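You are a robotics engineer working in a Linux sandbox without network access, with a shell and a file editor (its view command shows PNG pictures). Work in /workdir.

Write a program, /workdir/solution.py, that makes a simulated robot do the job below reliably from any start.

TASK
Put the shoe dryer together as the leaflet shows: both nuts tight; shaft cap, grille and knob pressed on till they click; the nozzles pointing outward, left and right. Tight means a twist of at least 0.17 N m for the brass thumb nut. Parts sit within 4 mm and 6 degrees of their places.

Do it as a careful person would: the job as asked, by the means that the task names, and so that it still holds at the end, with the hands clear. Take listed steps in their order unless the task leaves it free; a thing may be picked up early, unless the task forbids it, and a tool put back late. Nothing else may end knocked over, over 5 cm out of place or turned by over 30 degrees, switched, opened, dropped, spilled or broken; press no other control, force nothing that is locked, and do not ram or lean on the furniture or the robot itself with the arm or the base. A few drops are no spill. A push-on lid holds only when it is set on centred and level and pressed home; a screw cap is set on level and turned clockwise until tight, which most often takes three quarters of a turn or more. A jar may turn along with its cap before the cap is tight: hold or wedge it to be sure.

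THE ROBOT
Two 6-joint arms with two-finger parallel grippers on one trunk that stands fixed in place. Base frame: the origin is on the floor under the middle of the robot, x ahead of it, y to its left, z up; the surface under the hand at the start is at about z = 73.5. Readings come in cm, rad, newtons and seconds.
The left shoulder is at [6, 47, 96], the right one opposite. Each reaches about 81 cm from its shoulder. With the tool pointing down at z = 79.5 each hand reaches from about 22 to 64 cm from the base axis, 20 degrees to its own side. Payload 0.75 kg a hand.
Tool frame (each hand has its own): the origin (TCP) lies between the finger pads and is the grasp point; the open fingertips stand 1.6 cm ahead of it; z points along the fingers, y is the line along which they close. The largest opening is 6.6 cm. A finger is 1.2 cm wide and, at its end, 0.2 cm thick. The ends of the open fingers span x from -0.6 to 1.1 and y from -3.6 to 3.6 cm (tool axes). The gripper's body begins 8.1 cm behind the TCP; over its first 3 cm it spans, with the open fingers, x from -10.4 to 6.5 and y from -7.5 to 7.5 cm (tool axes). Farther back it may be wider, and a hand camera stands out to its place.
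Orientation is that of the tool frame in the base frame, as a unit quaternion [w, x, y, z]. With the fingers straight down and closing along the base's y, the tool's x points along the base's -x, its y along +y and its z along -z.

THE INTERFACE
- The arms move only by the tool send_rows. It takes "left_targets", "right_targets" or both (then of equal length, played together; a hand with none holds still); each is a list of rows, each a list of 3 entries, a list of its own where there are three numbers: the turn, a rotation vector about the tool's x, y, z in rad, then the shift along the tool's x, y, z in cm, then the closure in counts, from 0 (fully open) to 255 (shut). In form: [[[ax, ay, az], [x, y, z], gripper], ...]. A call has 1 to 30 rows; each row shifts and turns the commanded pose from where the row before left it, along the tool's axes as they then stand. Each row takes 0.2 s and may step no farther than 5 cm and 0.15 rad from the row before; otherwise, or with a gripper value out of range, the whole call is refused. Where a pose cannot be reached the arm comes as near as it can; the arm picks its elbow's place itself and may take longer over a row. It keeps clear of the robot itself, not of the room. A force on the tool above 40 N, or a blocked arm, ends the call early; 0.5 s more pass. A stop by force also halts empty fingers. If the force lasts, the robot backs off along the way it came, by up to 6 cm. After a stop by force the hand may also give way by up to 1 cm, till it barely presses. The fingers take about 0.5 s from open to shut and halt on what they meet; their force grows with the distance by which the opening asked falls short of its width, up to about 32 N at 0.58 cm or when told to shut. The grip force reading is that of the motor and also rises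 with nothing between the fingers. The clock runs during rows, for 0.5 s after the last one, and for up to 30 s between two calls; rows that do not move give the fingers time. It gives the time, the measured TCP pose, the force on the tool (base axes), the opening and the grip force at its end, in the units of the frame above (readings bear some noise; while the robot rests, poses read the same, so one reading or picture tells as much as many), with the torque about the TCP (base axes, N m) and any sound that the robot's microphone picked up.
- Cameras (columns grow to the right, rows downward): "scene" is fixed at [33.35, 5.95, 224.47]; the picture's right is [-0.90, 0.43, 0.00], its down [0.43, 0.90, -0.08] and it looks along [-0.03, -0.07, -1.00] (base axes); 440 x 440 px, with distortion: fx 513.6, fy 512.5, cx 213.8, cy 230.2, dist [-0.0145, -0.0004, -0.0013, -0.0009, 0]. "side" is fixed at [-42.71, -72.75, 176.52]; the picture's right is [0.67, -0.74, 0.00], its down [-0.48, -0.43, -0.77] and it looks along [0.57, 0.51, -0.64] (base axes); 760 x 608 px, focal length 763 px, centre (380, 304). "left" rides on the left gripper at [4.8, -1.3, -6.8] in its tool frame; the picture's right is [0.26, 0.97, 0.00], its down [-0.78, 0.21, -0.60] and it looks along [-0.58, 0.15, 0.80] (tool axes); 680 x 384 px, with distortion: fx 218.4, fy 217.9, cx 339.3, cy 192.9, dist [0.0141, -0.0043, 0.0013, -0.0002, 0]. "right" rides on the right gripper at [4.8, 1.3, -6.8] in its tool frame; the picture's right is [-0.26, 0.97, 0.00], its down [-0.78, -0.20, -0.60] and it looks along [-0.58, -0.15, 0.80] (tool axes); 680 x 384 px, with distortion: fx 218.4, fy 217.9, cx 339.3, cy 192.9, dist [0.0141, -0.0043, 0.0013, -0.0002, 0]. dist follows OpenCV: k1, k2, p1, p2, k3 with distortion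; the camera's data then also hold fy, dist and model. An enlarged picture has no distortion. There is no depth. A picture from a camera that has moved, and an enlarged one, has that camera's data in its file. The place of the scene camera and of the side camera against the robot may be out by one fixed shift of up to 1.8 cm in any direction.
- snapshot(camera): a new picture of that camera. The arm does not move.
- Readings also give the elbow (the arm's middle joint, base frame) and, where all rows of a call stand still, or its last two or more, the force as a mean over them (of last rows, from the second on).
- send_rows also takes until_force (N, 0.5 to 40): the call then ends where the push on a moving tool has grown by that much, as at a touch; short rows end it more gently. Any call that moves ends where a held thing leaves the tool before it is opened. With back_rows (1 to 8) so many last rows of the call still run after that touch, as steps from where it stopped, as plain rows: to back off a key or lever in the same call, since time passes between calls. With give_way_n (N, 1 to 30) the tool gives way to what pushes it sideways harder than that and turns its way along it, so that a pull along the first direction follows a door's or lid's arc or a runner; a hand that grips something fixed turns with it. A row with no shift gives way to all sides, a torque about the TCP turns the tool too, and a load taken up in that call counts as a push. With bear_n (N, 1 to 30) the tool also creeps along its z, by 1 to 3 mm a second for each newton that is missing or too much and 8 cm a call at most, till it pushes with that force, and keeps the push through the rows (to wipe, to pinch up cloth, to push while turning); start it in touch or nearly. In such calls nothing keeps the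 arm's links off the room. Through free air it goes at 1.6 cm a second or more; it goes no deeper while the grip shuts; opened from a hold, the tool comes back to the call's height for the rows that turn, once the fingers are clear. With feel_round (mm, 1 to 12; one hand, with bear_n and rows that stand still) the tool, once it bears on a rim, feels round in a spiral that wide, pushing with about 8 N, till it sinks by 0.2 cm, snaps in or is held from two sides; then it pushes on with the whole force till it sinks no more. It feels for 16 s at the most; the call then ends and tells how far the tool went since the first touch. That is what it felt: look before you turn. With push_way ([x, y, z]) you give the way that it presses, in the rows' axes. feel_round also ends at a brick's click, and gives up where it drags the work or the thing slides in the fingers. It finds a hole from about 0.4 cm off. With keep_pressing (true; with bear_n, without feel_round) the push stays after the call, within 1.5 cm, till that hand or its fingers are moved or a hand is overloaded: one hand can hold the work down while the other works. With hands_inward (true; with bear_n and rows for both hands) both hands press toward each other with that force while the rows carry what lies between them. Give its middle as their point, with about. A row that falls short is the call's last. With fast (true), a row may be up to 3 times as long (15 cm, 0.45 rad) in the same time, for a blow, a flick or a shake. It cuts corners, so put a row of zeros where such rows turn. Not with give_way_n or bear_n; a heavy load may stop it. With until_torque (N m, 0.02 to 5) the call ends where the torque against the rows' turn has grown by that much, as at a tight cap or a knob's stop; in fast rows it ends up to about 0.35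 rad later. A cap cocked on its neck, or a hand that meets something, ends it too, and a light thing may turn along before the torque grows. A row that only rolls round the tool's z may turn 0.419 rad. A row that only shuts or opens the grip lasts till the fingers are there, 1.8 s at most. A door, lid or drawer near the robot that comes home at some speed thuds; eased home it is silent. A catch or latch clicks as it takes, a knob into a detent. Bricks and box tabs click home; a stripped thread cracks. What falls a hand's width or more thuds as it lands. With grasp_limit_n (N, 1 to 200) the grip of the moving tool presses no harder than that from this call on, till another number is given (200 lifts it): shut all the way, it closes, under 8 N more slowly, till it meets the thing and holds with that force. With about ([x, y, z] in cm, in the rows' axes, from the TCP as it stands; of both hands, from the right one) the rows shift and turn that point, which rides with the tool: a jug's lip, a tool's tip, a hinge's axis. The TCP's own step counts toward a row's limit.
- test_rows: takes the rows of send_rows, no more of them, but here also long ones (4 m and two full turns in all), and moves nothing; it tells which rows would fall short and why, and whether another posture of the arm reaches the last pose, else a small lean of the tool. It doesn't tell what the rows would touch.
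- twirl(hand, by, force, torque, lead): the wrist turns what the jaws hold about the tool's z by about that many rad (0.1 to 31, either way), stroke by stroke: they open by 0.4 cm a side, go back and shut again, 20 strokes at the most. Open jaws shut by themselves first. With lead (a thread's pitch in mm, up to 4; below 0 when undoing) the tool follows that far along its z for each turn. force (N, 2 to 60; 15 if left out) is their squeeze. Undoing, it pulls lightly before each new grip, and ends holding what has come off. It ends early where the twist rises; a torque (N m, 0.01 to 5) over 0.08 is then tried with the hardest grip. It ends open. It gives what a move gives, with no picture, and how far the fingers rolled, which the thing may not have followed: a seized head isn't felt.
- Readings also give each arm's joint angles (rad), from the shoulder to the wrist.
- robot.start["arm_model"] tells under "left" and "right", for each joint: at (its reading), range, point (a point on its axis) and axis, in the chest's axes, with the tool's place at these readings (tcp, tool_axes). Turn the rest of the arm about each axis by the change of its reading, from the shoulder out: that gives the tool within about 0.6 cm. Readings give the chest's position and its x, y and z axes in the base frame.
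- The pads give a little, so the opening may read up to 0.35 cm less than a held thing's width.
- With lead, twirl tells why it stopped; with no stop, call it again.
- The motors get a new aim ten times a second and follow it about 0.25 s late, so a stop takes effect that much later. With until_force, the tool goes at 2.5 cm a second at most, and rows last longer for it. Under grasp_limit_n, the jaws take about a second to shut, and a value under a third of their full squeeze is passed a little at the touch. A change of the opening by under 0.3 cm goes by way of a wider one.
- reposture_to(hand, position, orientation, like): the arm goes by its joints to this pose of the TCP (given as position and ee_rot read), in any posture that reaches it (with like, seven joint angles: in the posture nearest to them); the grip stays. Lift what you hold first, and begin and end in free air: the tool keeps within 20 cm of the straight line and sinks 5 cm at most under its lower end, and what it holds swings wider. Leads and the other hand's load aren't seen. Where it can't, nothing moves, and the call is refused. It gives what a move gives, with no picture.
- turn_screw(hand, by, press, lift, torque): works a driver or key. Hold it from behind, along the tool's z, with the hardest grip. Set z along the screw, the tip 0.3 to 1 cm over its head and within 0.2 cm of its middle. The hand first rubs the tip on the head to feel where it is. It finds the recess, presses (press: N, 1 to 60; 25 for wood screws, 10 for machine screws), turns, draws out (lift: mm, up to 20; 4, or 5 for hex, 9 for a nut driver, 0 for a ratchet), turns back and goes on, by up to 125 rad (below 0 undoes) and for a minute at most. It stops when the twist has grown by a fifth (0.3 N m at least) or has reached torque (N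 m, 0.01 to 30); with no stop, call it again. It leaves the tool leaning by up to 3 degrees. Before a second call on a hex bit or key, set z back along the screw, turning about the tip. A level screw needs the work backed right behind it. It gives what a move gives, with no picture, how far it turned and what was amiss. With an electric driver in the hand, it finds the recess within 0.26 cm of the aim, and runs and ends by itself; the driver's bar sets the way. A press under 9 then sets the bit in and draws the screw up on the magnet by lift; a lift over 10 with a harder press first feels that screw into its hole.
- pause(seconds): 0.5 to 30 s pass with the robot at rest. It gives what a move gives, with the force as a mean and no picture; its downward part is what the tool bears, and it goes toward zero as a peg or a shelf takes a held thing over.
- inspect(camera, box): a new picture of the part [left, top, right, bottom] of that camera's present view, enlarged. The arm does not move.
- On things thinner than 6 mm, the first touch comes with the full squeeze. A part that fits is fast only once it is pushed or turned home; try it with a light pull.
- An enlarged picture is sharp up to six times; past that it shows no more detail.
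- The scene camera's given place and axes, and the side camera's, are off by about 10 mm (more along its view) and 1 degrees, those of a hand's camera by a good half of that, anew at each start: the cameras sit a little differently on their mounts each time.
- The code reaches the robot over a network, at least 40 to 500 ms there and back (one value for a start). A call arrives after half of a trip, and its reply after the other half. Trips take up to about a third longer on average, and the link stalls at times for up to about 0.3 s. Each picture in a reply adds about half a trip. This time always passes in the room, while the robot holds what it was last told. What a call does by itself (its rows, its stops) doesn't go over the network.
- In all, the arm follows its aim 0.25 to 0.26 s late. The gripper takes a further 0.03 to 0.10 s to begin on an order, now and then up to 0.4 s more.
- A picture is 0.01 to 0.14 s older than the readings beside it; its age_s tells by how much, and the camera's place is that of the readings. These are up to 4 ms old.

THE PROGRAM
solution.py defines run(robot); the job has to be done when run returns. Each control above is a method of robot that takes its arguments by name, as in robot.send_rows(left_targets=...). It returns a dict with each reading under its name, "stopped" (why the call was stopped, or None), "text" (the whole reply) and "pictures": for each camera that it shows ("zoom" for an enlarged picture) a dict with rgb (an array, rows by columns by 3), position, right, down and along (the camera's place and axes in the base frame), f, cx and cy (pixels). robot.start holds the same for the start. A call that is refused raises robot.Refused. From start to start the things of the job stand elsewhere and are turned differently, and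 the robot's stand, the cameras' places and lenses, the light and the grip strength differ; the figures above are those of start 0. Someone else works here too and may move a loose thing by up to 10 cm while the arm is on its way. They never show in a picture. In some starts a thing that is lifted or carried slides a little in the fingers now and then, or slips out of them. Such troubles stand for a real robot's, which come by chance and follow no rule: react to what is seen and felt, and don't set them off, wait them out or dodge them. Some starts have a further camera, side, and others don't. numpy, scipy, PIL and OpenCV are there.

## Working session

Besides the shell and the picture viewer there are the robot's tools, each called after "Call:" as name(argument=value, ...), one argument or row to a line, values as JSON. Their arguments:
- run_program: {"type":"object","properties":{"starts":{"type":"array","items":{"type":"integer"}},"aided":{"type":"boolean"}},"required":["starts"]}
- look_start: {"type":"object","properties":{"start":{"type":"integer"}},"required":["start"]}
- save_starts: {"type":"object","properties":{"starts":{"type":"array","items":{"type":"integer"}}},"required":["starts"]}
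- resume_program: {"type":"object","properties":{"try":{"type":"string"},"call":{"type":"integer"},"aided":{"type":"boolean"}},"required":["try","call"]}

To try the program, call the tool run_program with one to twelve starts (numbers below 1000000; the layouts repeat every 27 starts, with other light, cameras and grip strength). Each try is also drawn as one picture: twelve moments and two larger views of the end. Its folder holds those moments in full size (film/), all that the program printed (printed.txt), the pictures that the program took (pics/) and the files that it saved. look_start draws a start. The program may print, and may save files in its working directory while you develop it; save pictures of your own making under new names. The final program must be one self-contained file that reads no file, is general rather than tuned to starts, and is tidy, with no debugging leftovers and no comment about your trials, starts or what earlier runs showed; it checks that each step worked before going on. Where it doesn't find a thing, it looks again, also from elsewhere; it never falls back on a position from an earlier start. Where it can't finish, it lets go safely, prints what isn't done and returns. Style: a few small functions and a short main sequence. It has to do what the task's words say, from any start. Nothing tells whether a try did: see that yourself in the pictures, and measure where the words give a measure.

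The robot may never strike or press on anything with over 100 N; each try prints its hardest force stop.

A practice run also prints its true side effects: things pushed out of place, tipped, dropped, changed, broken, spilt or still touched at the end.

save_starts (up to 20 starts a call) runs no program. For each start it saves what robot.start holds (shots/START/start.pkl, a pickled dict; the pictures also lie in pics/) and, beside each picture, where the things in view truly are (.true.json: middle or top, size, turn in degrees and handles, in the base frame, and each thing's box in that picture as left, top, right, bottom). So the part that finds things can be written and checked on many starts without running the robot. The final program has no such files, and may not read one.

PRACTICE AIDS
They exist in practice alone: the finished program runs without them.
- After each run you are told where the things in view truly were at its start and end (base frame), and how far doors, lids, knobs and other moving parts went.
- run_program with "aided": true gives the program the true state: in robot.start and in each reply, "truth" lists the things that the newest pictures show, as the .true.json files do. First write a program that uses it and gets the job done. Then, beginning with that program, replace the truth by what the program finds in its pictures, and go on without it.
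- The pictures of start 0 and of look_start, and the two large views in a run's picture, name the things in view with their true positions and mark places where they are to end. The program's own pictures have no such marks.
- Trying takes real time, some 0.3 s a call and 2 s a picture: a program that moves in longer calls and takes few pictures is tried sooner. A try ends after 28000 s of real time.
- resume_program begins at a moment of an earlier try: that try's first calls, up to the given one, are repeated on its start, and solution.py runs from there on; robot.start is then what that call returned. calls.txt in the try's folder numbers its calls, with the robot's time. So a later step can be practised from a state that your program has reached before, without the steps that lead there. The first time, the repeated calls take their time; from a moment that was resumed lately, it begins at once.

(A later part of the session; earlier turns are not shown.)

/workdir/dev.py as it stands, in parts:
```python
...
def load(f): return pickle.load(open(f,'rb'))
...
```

View /workdir/v/a.png

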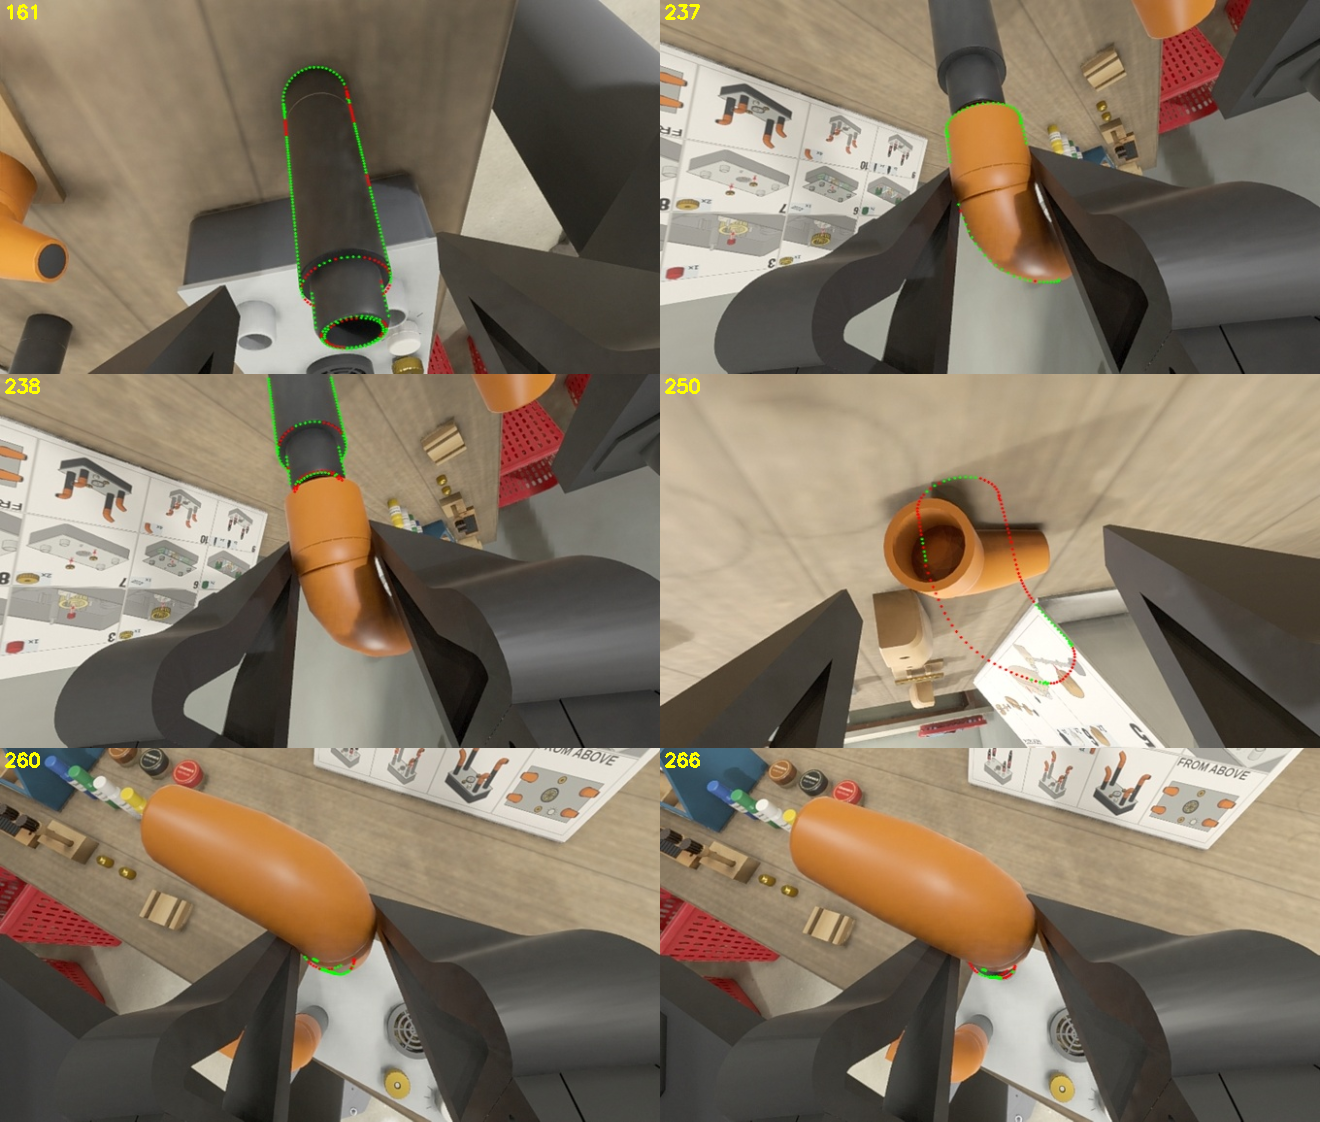

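```bash
cd /workdir; cat > stat.py <<'EOF'
import sys,glob,re,collections
res=collections.defaultdict(list)
for f in sorted(sum((glob.glob(f'runs/{a}*/log.txt') for a in sys.argv[1:]),[])):
    kind=None; att=None
    for l in open(f):
        if l.startswith('MOVE'): kind=re.match(r'MOVE (.*?) (left|right)',l)[1]; att=[]; res[kind].append(att)
        m=re.match(r'      (\d+) \[',l)
        if m and att is not None:
            if m[1]=='0': att.append(0)
            att[-1]+=1
        if l.startswith('Trouble') and att is not None: att.append('T'); att=None
for k,v in res.items(): print(k,' '.join('/'.join(map(str,a)) or '-' for a in v))
EOF
mv stat.py st.py; python st.py 022; grep -h "FINAL" runs/022*/log.txt | grep -v "nut\|filter" | awk '{k=$2; print}' | sort -k2,2 -s | cut -c9-90 | awk 'NR%2==0' | head -40; grep -h "not in the fingers" runs/022*/log.txt
```

```text
fan - 8 7 - 17 14 - 7 6
cap 10 9 9 10/12/9/T 20 - 7 9
filter 7 10 5 15 4/T T 30 11 32/T 45/T T 45/5/T 45/28/45/T T 9/T 17/T 15/T T - - - - - - - - - - - - - - - - 9 7
pot T T 6 8 T T T T T 5 7 4 25
lid 9/T 7 5 8
nut 7/T 9 13 15/T 13/T 23/20/T
grille 9 8 19
knob T T 17 19 25
long tube 18 7 T T T T 28 10 6 8
short tube 19 7 T 8 9 - 22 8
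nozzle 39/16 24 21 8 24 22/29/30/T 24/12 9 10 7 18 5 7 10
cap True [-0.04  0.01 -0.02 -0.26 -0.18 -0.  ]
cap True [-0.03 -0.11 -0.16  0.23 -0.1  -0.  ]
cap True [ 0.02  0.06  0.05 -0.01  0.14 -0.  ]
fan False [ 0.04 -0.05  0.05  0.22  0.04 -0.  ]
fan False [-0.02 -0.06 -0.11  0.13  0.68 -0.  ]
fan False [ 0.04 -0.06  0.03  0.02  0.03 -0.  ]
grille True [ 0.    0.02 -0.01 -0.   -0.18  0.  ]
knob True [-0.01 -0.15 -0.15 -0.03  0.33 -0.  ]
knob True [ 0.18  0.12  0.15 -0.13  0.19 -0.  ]
lid False [ 0.01 -0.23 -0.07  0.15 -0.11  0.21]
long tube False [ 0.33  0.3  -0.12 -0.24  0.26 -0.  ]
long tube False [ 0.12  0.13 -0.07 -0.04  0.12 -0.  ]
long tube False [ 0.21  0.16 -0.02 -0.52  0.63 -0.  ]
nozzle False [-0.05  0.18 -0.28  0.14  0.67  0.66]
nozzle False [ 0.03  0.04 -0.29  0.62 -0.39  1.35]
nozzle False [ 0.21  0.19 -0.12 -1.72  0.27 -0.68]
nozzle False [ 0.09 -0.08 -0.14 -1.17 -0.13 -0.46]
nozzle False [ 0.01  0.03 -0.15 -0.69  0.77  1.29]
nozzle False [ 0.35  0.18 -0.2   1.52 -1.42  1.12]
nozzle False [-0.12  0.2  -0.13  0.04 -1.61 -1.92]
pot False [ 0.   -0.04 -0.01  2.09  0.48  0.  ]
pot False [ 0.13 -0.1   0.14  2.29  1.54  0.  ]
pot False [ 0.04 -0.03  0.11  0.47  2.11  0.  ]
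short tube False [ 0.23  0.03 -0.28 -0.15  0.41 -0.  ]
short tube False [ 0.4   0.05 -0.2  -0.02  0.93  0.  ]
short tube False [ 0.05 -0.1   0.07  0.22  0.25 -0.  ]
Trouble: the pot is not in the fingers
```

```bash
cd /workdir; rm -f v/a.png; python - <<'EOF'
import pickle,cv2,numpy as np
ims=[]
for s in (27,31):
    d=pickle.load(open(f'runs/022_start{s}/over0.pkl','rb')); im=d['pic']['rgb'][:,:,::-1]; print(s,im.shape,d['pic']['f'],d['camera'][:3,3].round(1),d['camera'][:3,2].round(2))
    ims.append(cv2.resize(im,(660,int(660*im.shape[0]/im.shape[1])),interpolation=cv2.INTER_AREA))
h=max(i.shape[0] for i in ims); cv2.imwrite('v/a.png',np.hstack([np.pad(i,((0,h-len(i)),(0,0),(0,0))) for i in ims]))
EOF
cat src/f_find.py
```

```text
27 (1320, 1320, 3) 1800.8999999999999 [ 13.6 106.8 161.4] [ 0.18 -0.78 -0.6 ]
31 (1320, 1320, 3) 1337.4 [  9.8 -86.  138.4] [ 0.35  0.68 -0.64]


# ---------------------------------------------------------------- finding things

TINTS = {  # hue, saturation and brightness, measured against the table's wood
    "orange": ((-74, -48), (0.65, 9), (-9, 9)),
    "yellow": ((-100, -73), (0.52, 9), (-9, 9)),
    "red": ((-46, -15), (0.42, 9), (-9, 9)),
    "green": ((-195, -150), (0.1, 9), (-9, 9)),
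    "blue": ((-250, -210), (0.15, 9), (-9, 9)),
    "white": ((-270, 90), (0, 0.24), (0.15, 9)),
    "glare": ((-270, 90), (0, 0.6), (0.45, 9)),
    "grey": ((-270, 90), (0, 0.2), (-9, 0.2)),
    "black": ((-270, 90), (0, 0.45), (-9, -0.75)),
    "beech": ((-75, -50), (0.375, 0.62), (-0.15, 9)),
}

Kind = collections.namedtuple("Kind", "count tints yaws foot least")
KINDS = {
    "housing": Kind(1, "grey black", range(0, 180, 6), FEET, 0.22),
    "lid": Kind(1, "white", range(0, 180, 6), 0, 0.17),
    "long tube": Kind(2, "grey black", [0], 0, 0.33),
    "nozzle": Kind(4, "orange", range(0, 360, 24), 0, 0.2),
    "short tube": Kind(2, "grey black", [0], 0, 0.38),
    "filter": Kind(2, "blue white", range(0, 180, 15), 0.6, 0.42),
    "pot": Kind(2, "green white", [0], 0, 0.27),
    "fan": Kind(1, "yellow", [0], 0, 0.35),
    "grille": Kind(1, "grey black", [0], 0, 0.38),
    "nut": Kind(2, "yellow white glare", [0], 0, 0.4),
    "knob": Kind(1, "white", [0], 0, 0.3),
    "cap": Kind(1, "red", [0], 0, 0.42),
    "rack": Kind(1, "beech", range(0, 180, 6), 0, 0.17),
}
FALLEN = {  # which of its own directions points down when a thing does not stand
    "nozzle": [(0.05, 0.977, 0.207), (0.05, -0.977, 0.207), (-0.4, 0, 0.92)],
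    "long tube": [(1, 0, 0)], "short tube": [(1, 0, 0)], "pot": [(1, 0, 0)],
}
BENCH = (17.5, 81), (-72, 66)


def table_grid(spacing, x=BENCH[0], y=BENCH[1], z=TABLE):
    return np.stack(np.meshgrid(np.arange(*x, spacing), np.arange(*y, spacing), [z], indexing="ij"), -1)[:, :, 0]


class Survey(View):
    """A wide view that is searched by colour and shape."""

    def __init__(self, picture, camera, blockers=()):
        super().__init__(picture, camera, blockers)
        self.open = np.ones(self.rgb.shape[:2], np.uint8)
        self.backdrop = np.zeros(self.open.shape, bool)
        self.claim(self.blockers)
        light = np.log(cv2.GaussianBlur(self.rgb.astype(np.float32), (0, 0), 0.8) + 8)
        grid = table_grid(1.5, (26, 66)).reshape(-1, 3)
        seen = self.sample(light, self.pixels(grid[self.free(grid)])[None])[0]
        warmth = seen[:, 0] - seen[:, 2]
        red, green, blue = cv2.split(light - np.median(seen[warmth >= np.quantile(warmth, 0.35)], 0).astype(np.float32))
        a, b = red - green + 0.17, blue - (red + green) / 2 - 0.3
        self.strange = np.hypot(a - 0.17, b + 0.3)
        colour = cv2.merge([(np.degrees(np.arctan2(b, a)) + 270) % 360 - 270, np.hypot(a, b), (red + green + blue) / 3])
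        self.masks = {name: cv2.inRange(colour, *zip(*ranges)) // 255 for name, ranges in TINTS.items()}
        self.edge, self.level, self.ghosts = BENCH[0][0], 0.0, []

    def claim(self, hulls):
        """Keep later searches off these solids."""
        for hull in hulls:
            if self.local(hull.corners)[:, 2].min() > 0.5:
                cv2.fillConvexPoly(self.open, cv2.convexHull(self.pixels(hull.corners).round().astype(np.int32)), 0)

    def paint(self, tints):
        mask = functools.reduce(cv2.max, [self.masks[name] for name in tints.split()])
        return (mask * self.open * ~self.backdrop).astype(np.float32)

    def from_above(self, image, grid):
        return self.sample(image, self.pixels(grid)) * self.inside(grid)

    def table_edge(self):
        """How near to the robot the table's wood comes."""
        grid = table_grid(0.5, (15, 40), (-50, 50))
        strange = np.quantile(self.sample(self.strange, self.pixels(grid)), 0.3, axis=1)
        return grid[np.argmax(strange < 0.06), 0, 0]

    def claim_backdrop(self):
        """Keep later searches off the wall, the leaflet and other broad things."""
        scale = self.f / (self.eye[2] - TABLE)
        other = cv2.morphologyEx((self.strange > 0.15).astype(np.uint8), cv2.MORPH_OPEN, np.ones((3, 3)))
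        other = cv2.morphologyEx(other, cv2.MORPH_CLOSE, np.ones((round(scale),) * 2)) * self.open
        core = cv2.distanceTransform(other, cv2.DIST_L2, 3) > 4.5 * scale
        self.backdrop = (cv2.distanceTransform((~core).astype(np.uint8), cv2.DIST_L2, 3) < 7 * scale) & (other > 0)

    def blobs(self, paint, radius, z, near, count):
        """Places at the height z where patches of paint of about this radius lie."""
        grid = table_grid(0.4, z=z)
        top = self.from_above(paint, grid) * (grid[..., 0] > self.edge - 1)
        size = radius / 0.4
        blob = cv2.GaussianBlur(top, (0, 0), 0.45 * size) - 0.9 * cv2.GaussianBlur(top, (0, 0), 1.1 * size)
        blob *= np.interp(abs(grid[..., 1]), (46, 54), (1, 0.6 if radius < 1.3 else 0.9))
        if near is not None:
            blob *= norm(grid[..., :2] - near[0][:2], axis=2) < near[1]
        least = max(0.03, 0.2 * blob.max())
        while count and blob.max() > least:
            row, column = np.unravel_index(blob.argmax(), blob.shape)
            cv2.circle(blob, (int(column), int(row)), int(5 + 0.6 * size), 0, -1)
            count -= 1
            yield grid[row, column]

    def search(self, kind, downs, near):
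        """Likely fits of this kind of thing, resting in these ways; near is a place and a distance."""
        shape, paint, guesses = SHAPES[kind], self.paint(KINDS[kind].tints), []
        girth = np.ptp(shape.corners, axis=0).prod() ** (1 / 3) / 2 * (1.5 if shape.radius > 10 else 1)
        spare = 2 if shape.radius > 10 else 7 if shape.radius > 3 else 14
        for down in downs:
            rest = resting(kind, pose(axes=between(np.array(down), -UP)), self.level or None)
            middle = carry(rest, shape.middle)
            for place in self.blobs(paint, girth, middle[2], near, 3 * KINDS[kind].count + spare):
                found = []
                for yaw in KINDS[kind].yaws if down[2] == -1 else range(0, 360, 24):
                    T = flat(*place, yaw * DEG) @ pose(-middle) @ rest
                    found += [(score, self.grounded(kind, S, T)) for score, S
                              in self.best_shifts(shape, T, 1.5 + 0.45 * shape.radius, 2, paint)]
                guesses += distinct(found, 3)
        guesses = distinct(guesses, 5 * KINDS[kind].count + spare - 2)
        slips = (0, -7.1, 7.1) if kind == "rack" else [0]
        fits = [refine(shape, [self], T, T, self.unsure(kind, T)) for _, S in guesses for x in slips for T in [S @ flat(x, 0, 0)]]
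        return [self.facing(kind, fit) for fit in fits] if kind in ("housing", "lid") else fits

    def unsure(self, kind, T):
        if self.level:
            return doubt((3, 3, 1), (10, 10, 30))
        if kind == "nozzle":
            return doubt((3, 3, 0.3), (3, 3, 30) if T[2, 2] > 0.99 else (8, 8, 30))
        return doubt((3, 3, 0.02), (0.05, 0.05, 10))

    def facing(self, kind, fit):
        """Of a fit and its half turn, the one on which the timer's side is right."""
        ways = [fit.T, fit.T @ flat(0, 0, 0, math.pi)]
        T = max(ways, key=lambda T: refine(MARKS[kind], [self], T, T, doubt(0.05, 0.1), (3, 2)).score)
        return refine(SHAPES[kind], [self], T, T, self.unsure(kind, T), (3, 2))

    def grounded(self, kind, seen, rest):
        """The attitude rest, moved level to where the pose seen lies in the picture."""
        middle = carry(rest, SHAPES[kind].middle)
        return shifted(rest, self.on_level(self.pixels(carry(seen, SHAPES[kind].middle)), middle[2]) - middle)

    def merit(self, kind, fit, paint):
        share = self.sample(paint, self.pixels(carry(fit.T, SHAPES[kind].body))[None]).mean()
        if kind == "rack":
            share = 0.5 + 0.2 * share
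        elif kind in ("nut", "knob"):
            hole = refine(MARKS["nut"], [self], fit.T, fit.T, doubt(0.08, 0.1), (3, 2)).score
            share = min(share, 0.35 + 0.6 * (hole if kind == "nut" else 1 - hole))
        belied = sum(ghost.kind == kind and norm(ghost.T[:3, 3] - fit.T[:3, 3]) < 1.5 for ghost in self.ghosts)
        return fit.score * min(1, share / 0.7) * 0.75 ** belied

    def take(self, kind, count, near=None):
        """Up to count poses of this kind of thing, standing or else fallen; they are claimed."""
        if kind == "nozzle":
            return self.choose(kind, count, self.search(kind, [-UP] + FALLEN[kind], near))
        found = self.choose(kind, count, self.search(kind, [-UP], near))
        if len(found) < count and kind in FALLEN:
            found += self.choose(kind, count - len(found), self.search(kind, FALLEN[kind], near))
        return found

    def choose(self, kind, count, fits):
        found = []
        while fits and len(found) < count:
            paint = self.paint(KINDS[kind].tints)
            merits = [self.merit(kind, fit, paint) * (1 - 0.002 * abs(fit.T[1, 3])) for fit in fits]
            if max(merits) < KINDS[kind].least:
                break
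            found.append(fits[np.argmax(merits)].T)
            print("  found", kind, round(max(merits), 2), found[-1][:3, 3], round(found[-1][2, 2], 2))  #dbg
            hulls = [hull.moved(found[-1]) for hull in SHAPES[kind].hulls]
            self.claim(hulls)
            self.blockers += hulls
        return found

    def clutter(self, grid):
        """Over a grid on the table: guessed heights of what is not known, and where the wood is bare."""
        cell = grid[1, 0, 0] - grid[0, 0, 0]
        seen = cv2.erode(self.from_above(self.open, grid), np.ones((round(1.4 / cell),) * 2))
        seen &= grid[..., 0] > self.edge + 1
        other = (self.from_above(self.strange, grid) > 0.13) * seen
        other = cv2.morphologyEx(other, cv2.MORPH_OPEN, np.ones((round(0.8 / cell),) * 2))
        depth = cell * cv2.distanceTransform(cv2.morphologyEx(other, cv2.MORPH_CLOSE, np.ones((7, 7))), cv2.DIST_L2, 3)
        broad = self.from_above(self.backdrop.astype(np.uint8), grid) * seen
        heights = np.where(broad, 4 * cv2.dilate(depth, np.ones((round(4 / cell),) * 2)), 4 * depth).clip(0, 32)
        return (TABLE - 0.1 + heights).astype(np.float32), self.inside(grid) & (grid[..., 0] > self.edge + 1)


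def distinct(guesses, count):
    """The best of these scored poses, without near repeats."""
    kept = []
    for score, T in sorted(guesses, key=lambda guess: -guess[0]):
        if len(kept) < count and all(norm(T[:3, 3] - S[:3, 3]) > 0.6 or norm(T[:3, :3] - S[:3, :3]) > 0.3 for _, S in kept):
            kept.append((score, T))
    return kept


def resting(kind, T, foot=None):
    """T, raised or lowered till the thing stands on the table."""
    foot = -0.2 if kind == "nozzle" and T[2, 2] < 0.5 else KINDS[kind].foot if foot is None else foot
    return shifted(T, UP * (TABLE + foot - carry(T, SHAPES[kind].corners)[:, 2].min()))
```

View /workdir/v/a.png

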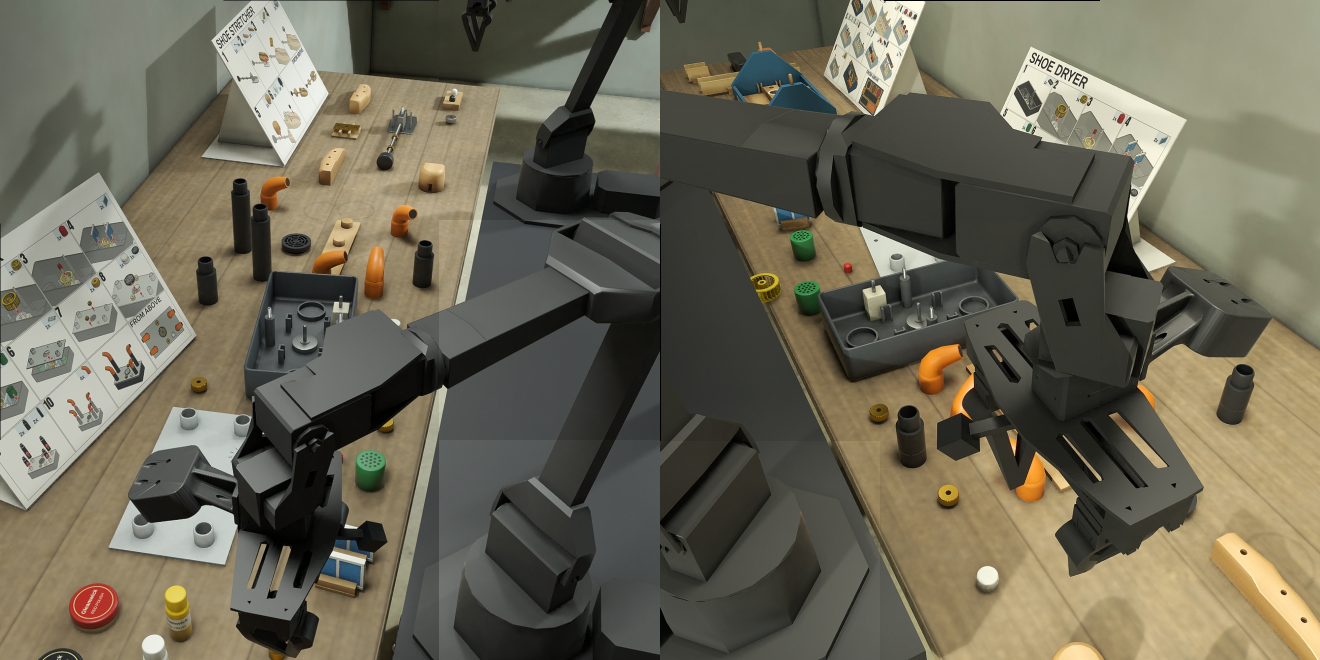

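Call:
save_starts(
  starts=[100,101,102,103,104,105,106,107,108,109,110,111,112,113,114,115,116,117,118,119],
)

```text
shots/100: start.pkl, pics/000_scene.true.json, pics/000_right.true.json, pics/000_left.true.json, pics/000_side.true.json
shots/101: start.pkl, pics/000_scene.true.json, pics/000_right.true.json, pics/000_left.true.json, pics/000_side.true.json
shots/102: start.pkl, pics/000_scene.true.json, pics/000_right.true.json, pics/000_left.true.json, pics/000_side.true.json
shots/103: start.pkl, pics/000_scene.true.json, pics/000_right.true.json, pics/000_left.true.json, pics/000_side.true.json
shots/104: start.pkl, pics/000_scene.true.json, pics/000_right.true.json, pics/000_left.true.json, pics/000_side.true.json
shots/105: start.pkl, pics/000_scene.true.json, pics/000_right.true.json, pics/000_left.true.json, pics/000_side.true.json
shots/106: start.pkl, pics/000_scene.true.json, pics/000_right.true.json, pics/000_left.true.json, pics/000_side.true.json
shots/107: start.pkl, pics/000_scene.true.json, pics/000_right.true.json, pics/000_left.true.json, pics/000_side.true.json
shots/108: start.pkl, pics/000_scene.true.json, pics/000_right.true.json, pics/000_left.true.json, pics/000_side.true.json
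shots/109: start.pkl, pics/000_scene.true.json, pics/000_right.true.json, pics/000_left.true.json, pics/000_side.true.json
shots/110: start.pkl, pics/000_scene.true.json, pics/000_right.true.json, pics/000_left.true.json, pics/000_side.true.json
shots/111: start.pkl, pics/000_scene.true.json, pics/000_right.true.json, pics/000_left.true.json, pics/000_side.true.json
shots/112: start.pkl, pics/000_scene.true.json, pics/000_right.true.json, pics/000_left.true.json, pics/000_side.true.json
shots/113: start.pkl, pics/000_scene.true.json, pics/000_right.true.json, pics/000_left.true.json, pics/000_side.true.json
shots/114: start.pkl, pics/000_scene.true.json, pics/000_right.true.json, pics/000_left.true.json, pics/000_side.true.json
shots/115: start.pkl, pics/000_scene.true.json, pics/000_right.true.json, pics/000_left.true.json, pics/000_side.true.json
shots/116: start.pkl, pics/000_scene.true.json, pics/000_right.true.json, pics/000_left.true.json, pics/000_side.true.json
shots/117: start.pkl, pics/000_scene.true.json, pics/000_right.true.json, pics/000_left.true.json, pics/000_side.true.json
shots/118: start.pkl, pics/000_scene.true.json, pics/000_right.true.json, pics/000_left.true.json, pics/000_side.true.json
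shots/119: start.pkl, pics/000_scene.true.json, pics/000_right.true.json, pics/000_left.true.json, pics/000_side.true.json
```

Call:
save_starts(
  starts=[120,121,122,123,124,125,126,127,128,129,130,131,132,133,134,135,136,137,138,139],
)

```text
shots/120: start.pkl, pics/000_scene.true.json, pics/000_right.true.json, pics/000_left.true.json, pics/000_side.true.json
shots/121: start.pkl, pics/000_scene.true.json, pics/000_right.true.json, pics/000_left.true.json, pics/000_side.true.json
shots/122: start.pkl, pics/000_scene.true.json, pics/000_right.true.json, pics/000_left.true.json, pics/000_side.true.json
shots/123: start.pkl, pics/000_scene.true.json, pics/000_right.true.json, pics/000_left.true.json, pics/000_side.true.json
shots/124: start.pkl, pics/000_scene.true.json, pics/000_right.true.json, pics/000_left.true.json, pics/000_side.true.json
shots/125: start.pkl, pics/000_scene.true.json, pics/000_right.true.json, pics/000_left.true.json, pics/000_side.true.json
shots/126: start.pkl, pics/000_scene.true.json, pics/000_right.true.json, pics/000_left.true.json, pics/000_side.true.json
shots/127: start.pkl, pics/000_scene.true.json, pics/000_right.true.json, pics/000_left.true.json, pics/000_side.true.json
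shots/128: start.pkl, pics/000_scene.true.json, pics/000_right.true.json, pics/000_left.true.json, pics/000_side.true.json
shots/129: start.pkl, pics/000_scene.true.json, pics/000_right.true.json, pics/000_left.true.json, pics/000_side.true.json
shots/130: start.pkl, pics/000_scene.true.json, pics/000_right.true.json, pics/000_left.true.json, pics/000_side.true.json
shots/131: start.pkl, pics/000_scene.true.json, pics/000_right.true.json, pics/000_left.true.json, pics/000_side.true.json
shots/132: start.pkl, pics/000_scene.true.json, pics/000_right.true.json, pics/000_left.true.json, pics/000_side.true.json
shots/133: start.pkl, pics/000_scene.true.json, pics/000_right.true.json, pics/000_left.true.json, pics/000_side.true.json
shots/134: start.pkl, pics/000_scene.true.json, pics/000_right.true.json, pics/000_left.true.json, pics/000_side.true.json
shots/135: start.pkl, pics/000_scene.true.json, pics/000_right.true.json, pics/000_left.true.json, pics/000_side.true.json
shots/136: start.pkl, pics/000_scene.true.json, pics/000_right.true.json, pics/000_left.true.json, pics/000_side.true.json
shots/137: start.pkl, pics/000_scene.true.json, pics/000_right.true.json, pics/000_left.true.json, pics/000_side.true.json
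shots/138: start.pkl, pics/000_scene.true.json, pics/000_right.true.json, pics/000_left.true.json, pics/000_side.true.json
shots/139: start.pkl, pics/000_scene.true.json, pics/000_right.true.json, pics/000_left.true.json, pics/000_side.true.json
```

```bash
cd /workdir && wc -l src/*.py && cat build.py && cat ed.py
```

```text
   242 src/a_geom.py
   136 src/b_models.py
   187 src/c_track.py
   155 src/d_chain.py
   186 src/e_arm.py
   203 src/f_find.py
   149 src/g_plan.py
   277 src/h_bench.py
   221 src/i_cell.py
   287 src/j_hands.py
   153 src/k_job.py
  2196 total
"""build.py [--final] [--upto LETTER] [extra files]: concatenate src/*.py (+extras) into solution.py"""
import sys,glob,re
a=sys.argv[1:]; final='--final' in a; a=[x for x in a if x!='--final']; upto='z'
if '--upto' in a: i=a.index('--upto'); upto=a[i+1]; del a[i:i+2]
t=''.join(open(f).read() for f in [f for f in sorted(glob.glob('/workdir/src/*.py')) if f.split('/')[-1][0]<=upto]+a)
if final: t=''.join(l for l in t.splitlines(True) if not l.rstrip().endswith('#dbg')); t=re.sub(r'\n{4,}','\n\n\n',t).rstrip()+'\n'
compile(t,'solution.py','exec'); open('/workdir/solution.py','w').write(t); print(len(t.splitlines()),'lines')
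def sub(f,*pairs):
    s=open(f).read()
    for a,b in zip(pairs[::2],pairs[1::2]):
        assert s.count(a)==1,(f,a,s.count(a)); s=s.replace(a,b)
    open(f,'w').write(s)
```

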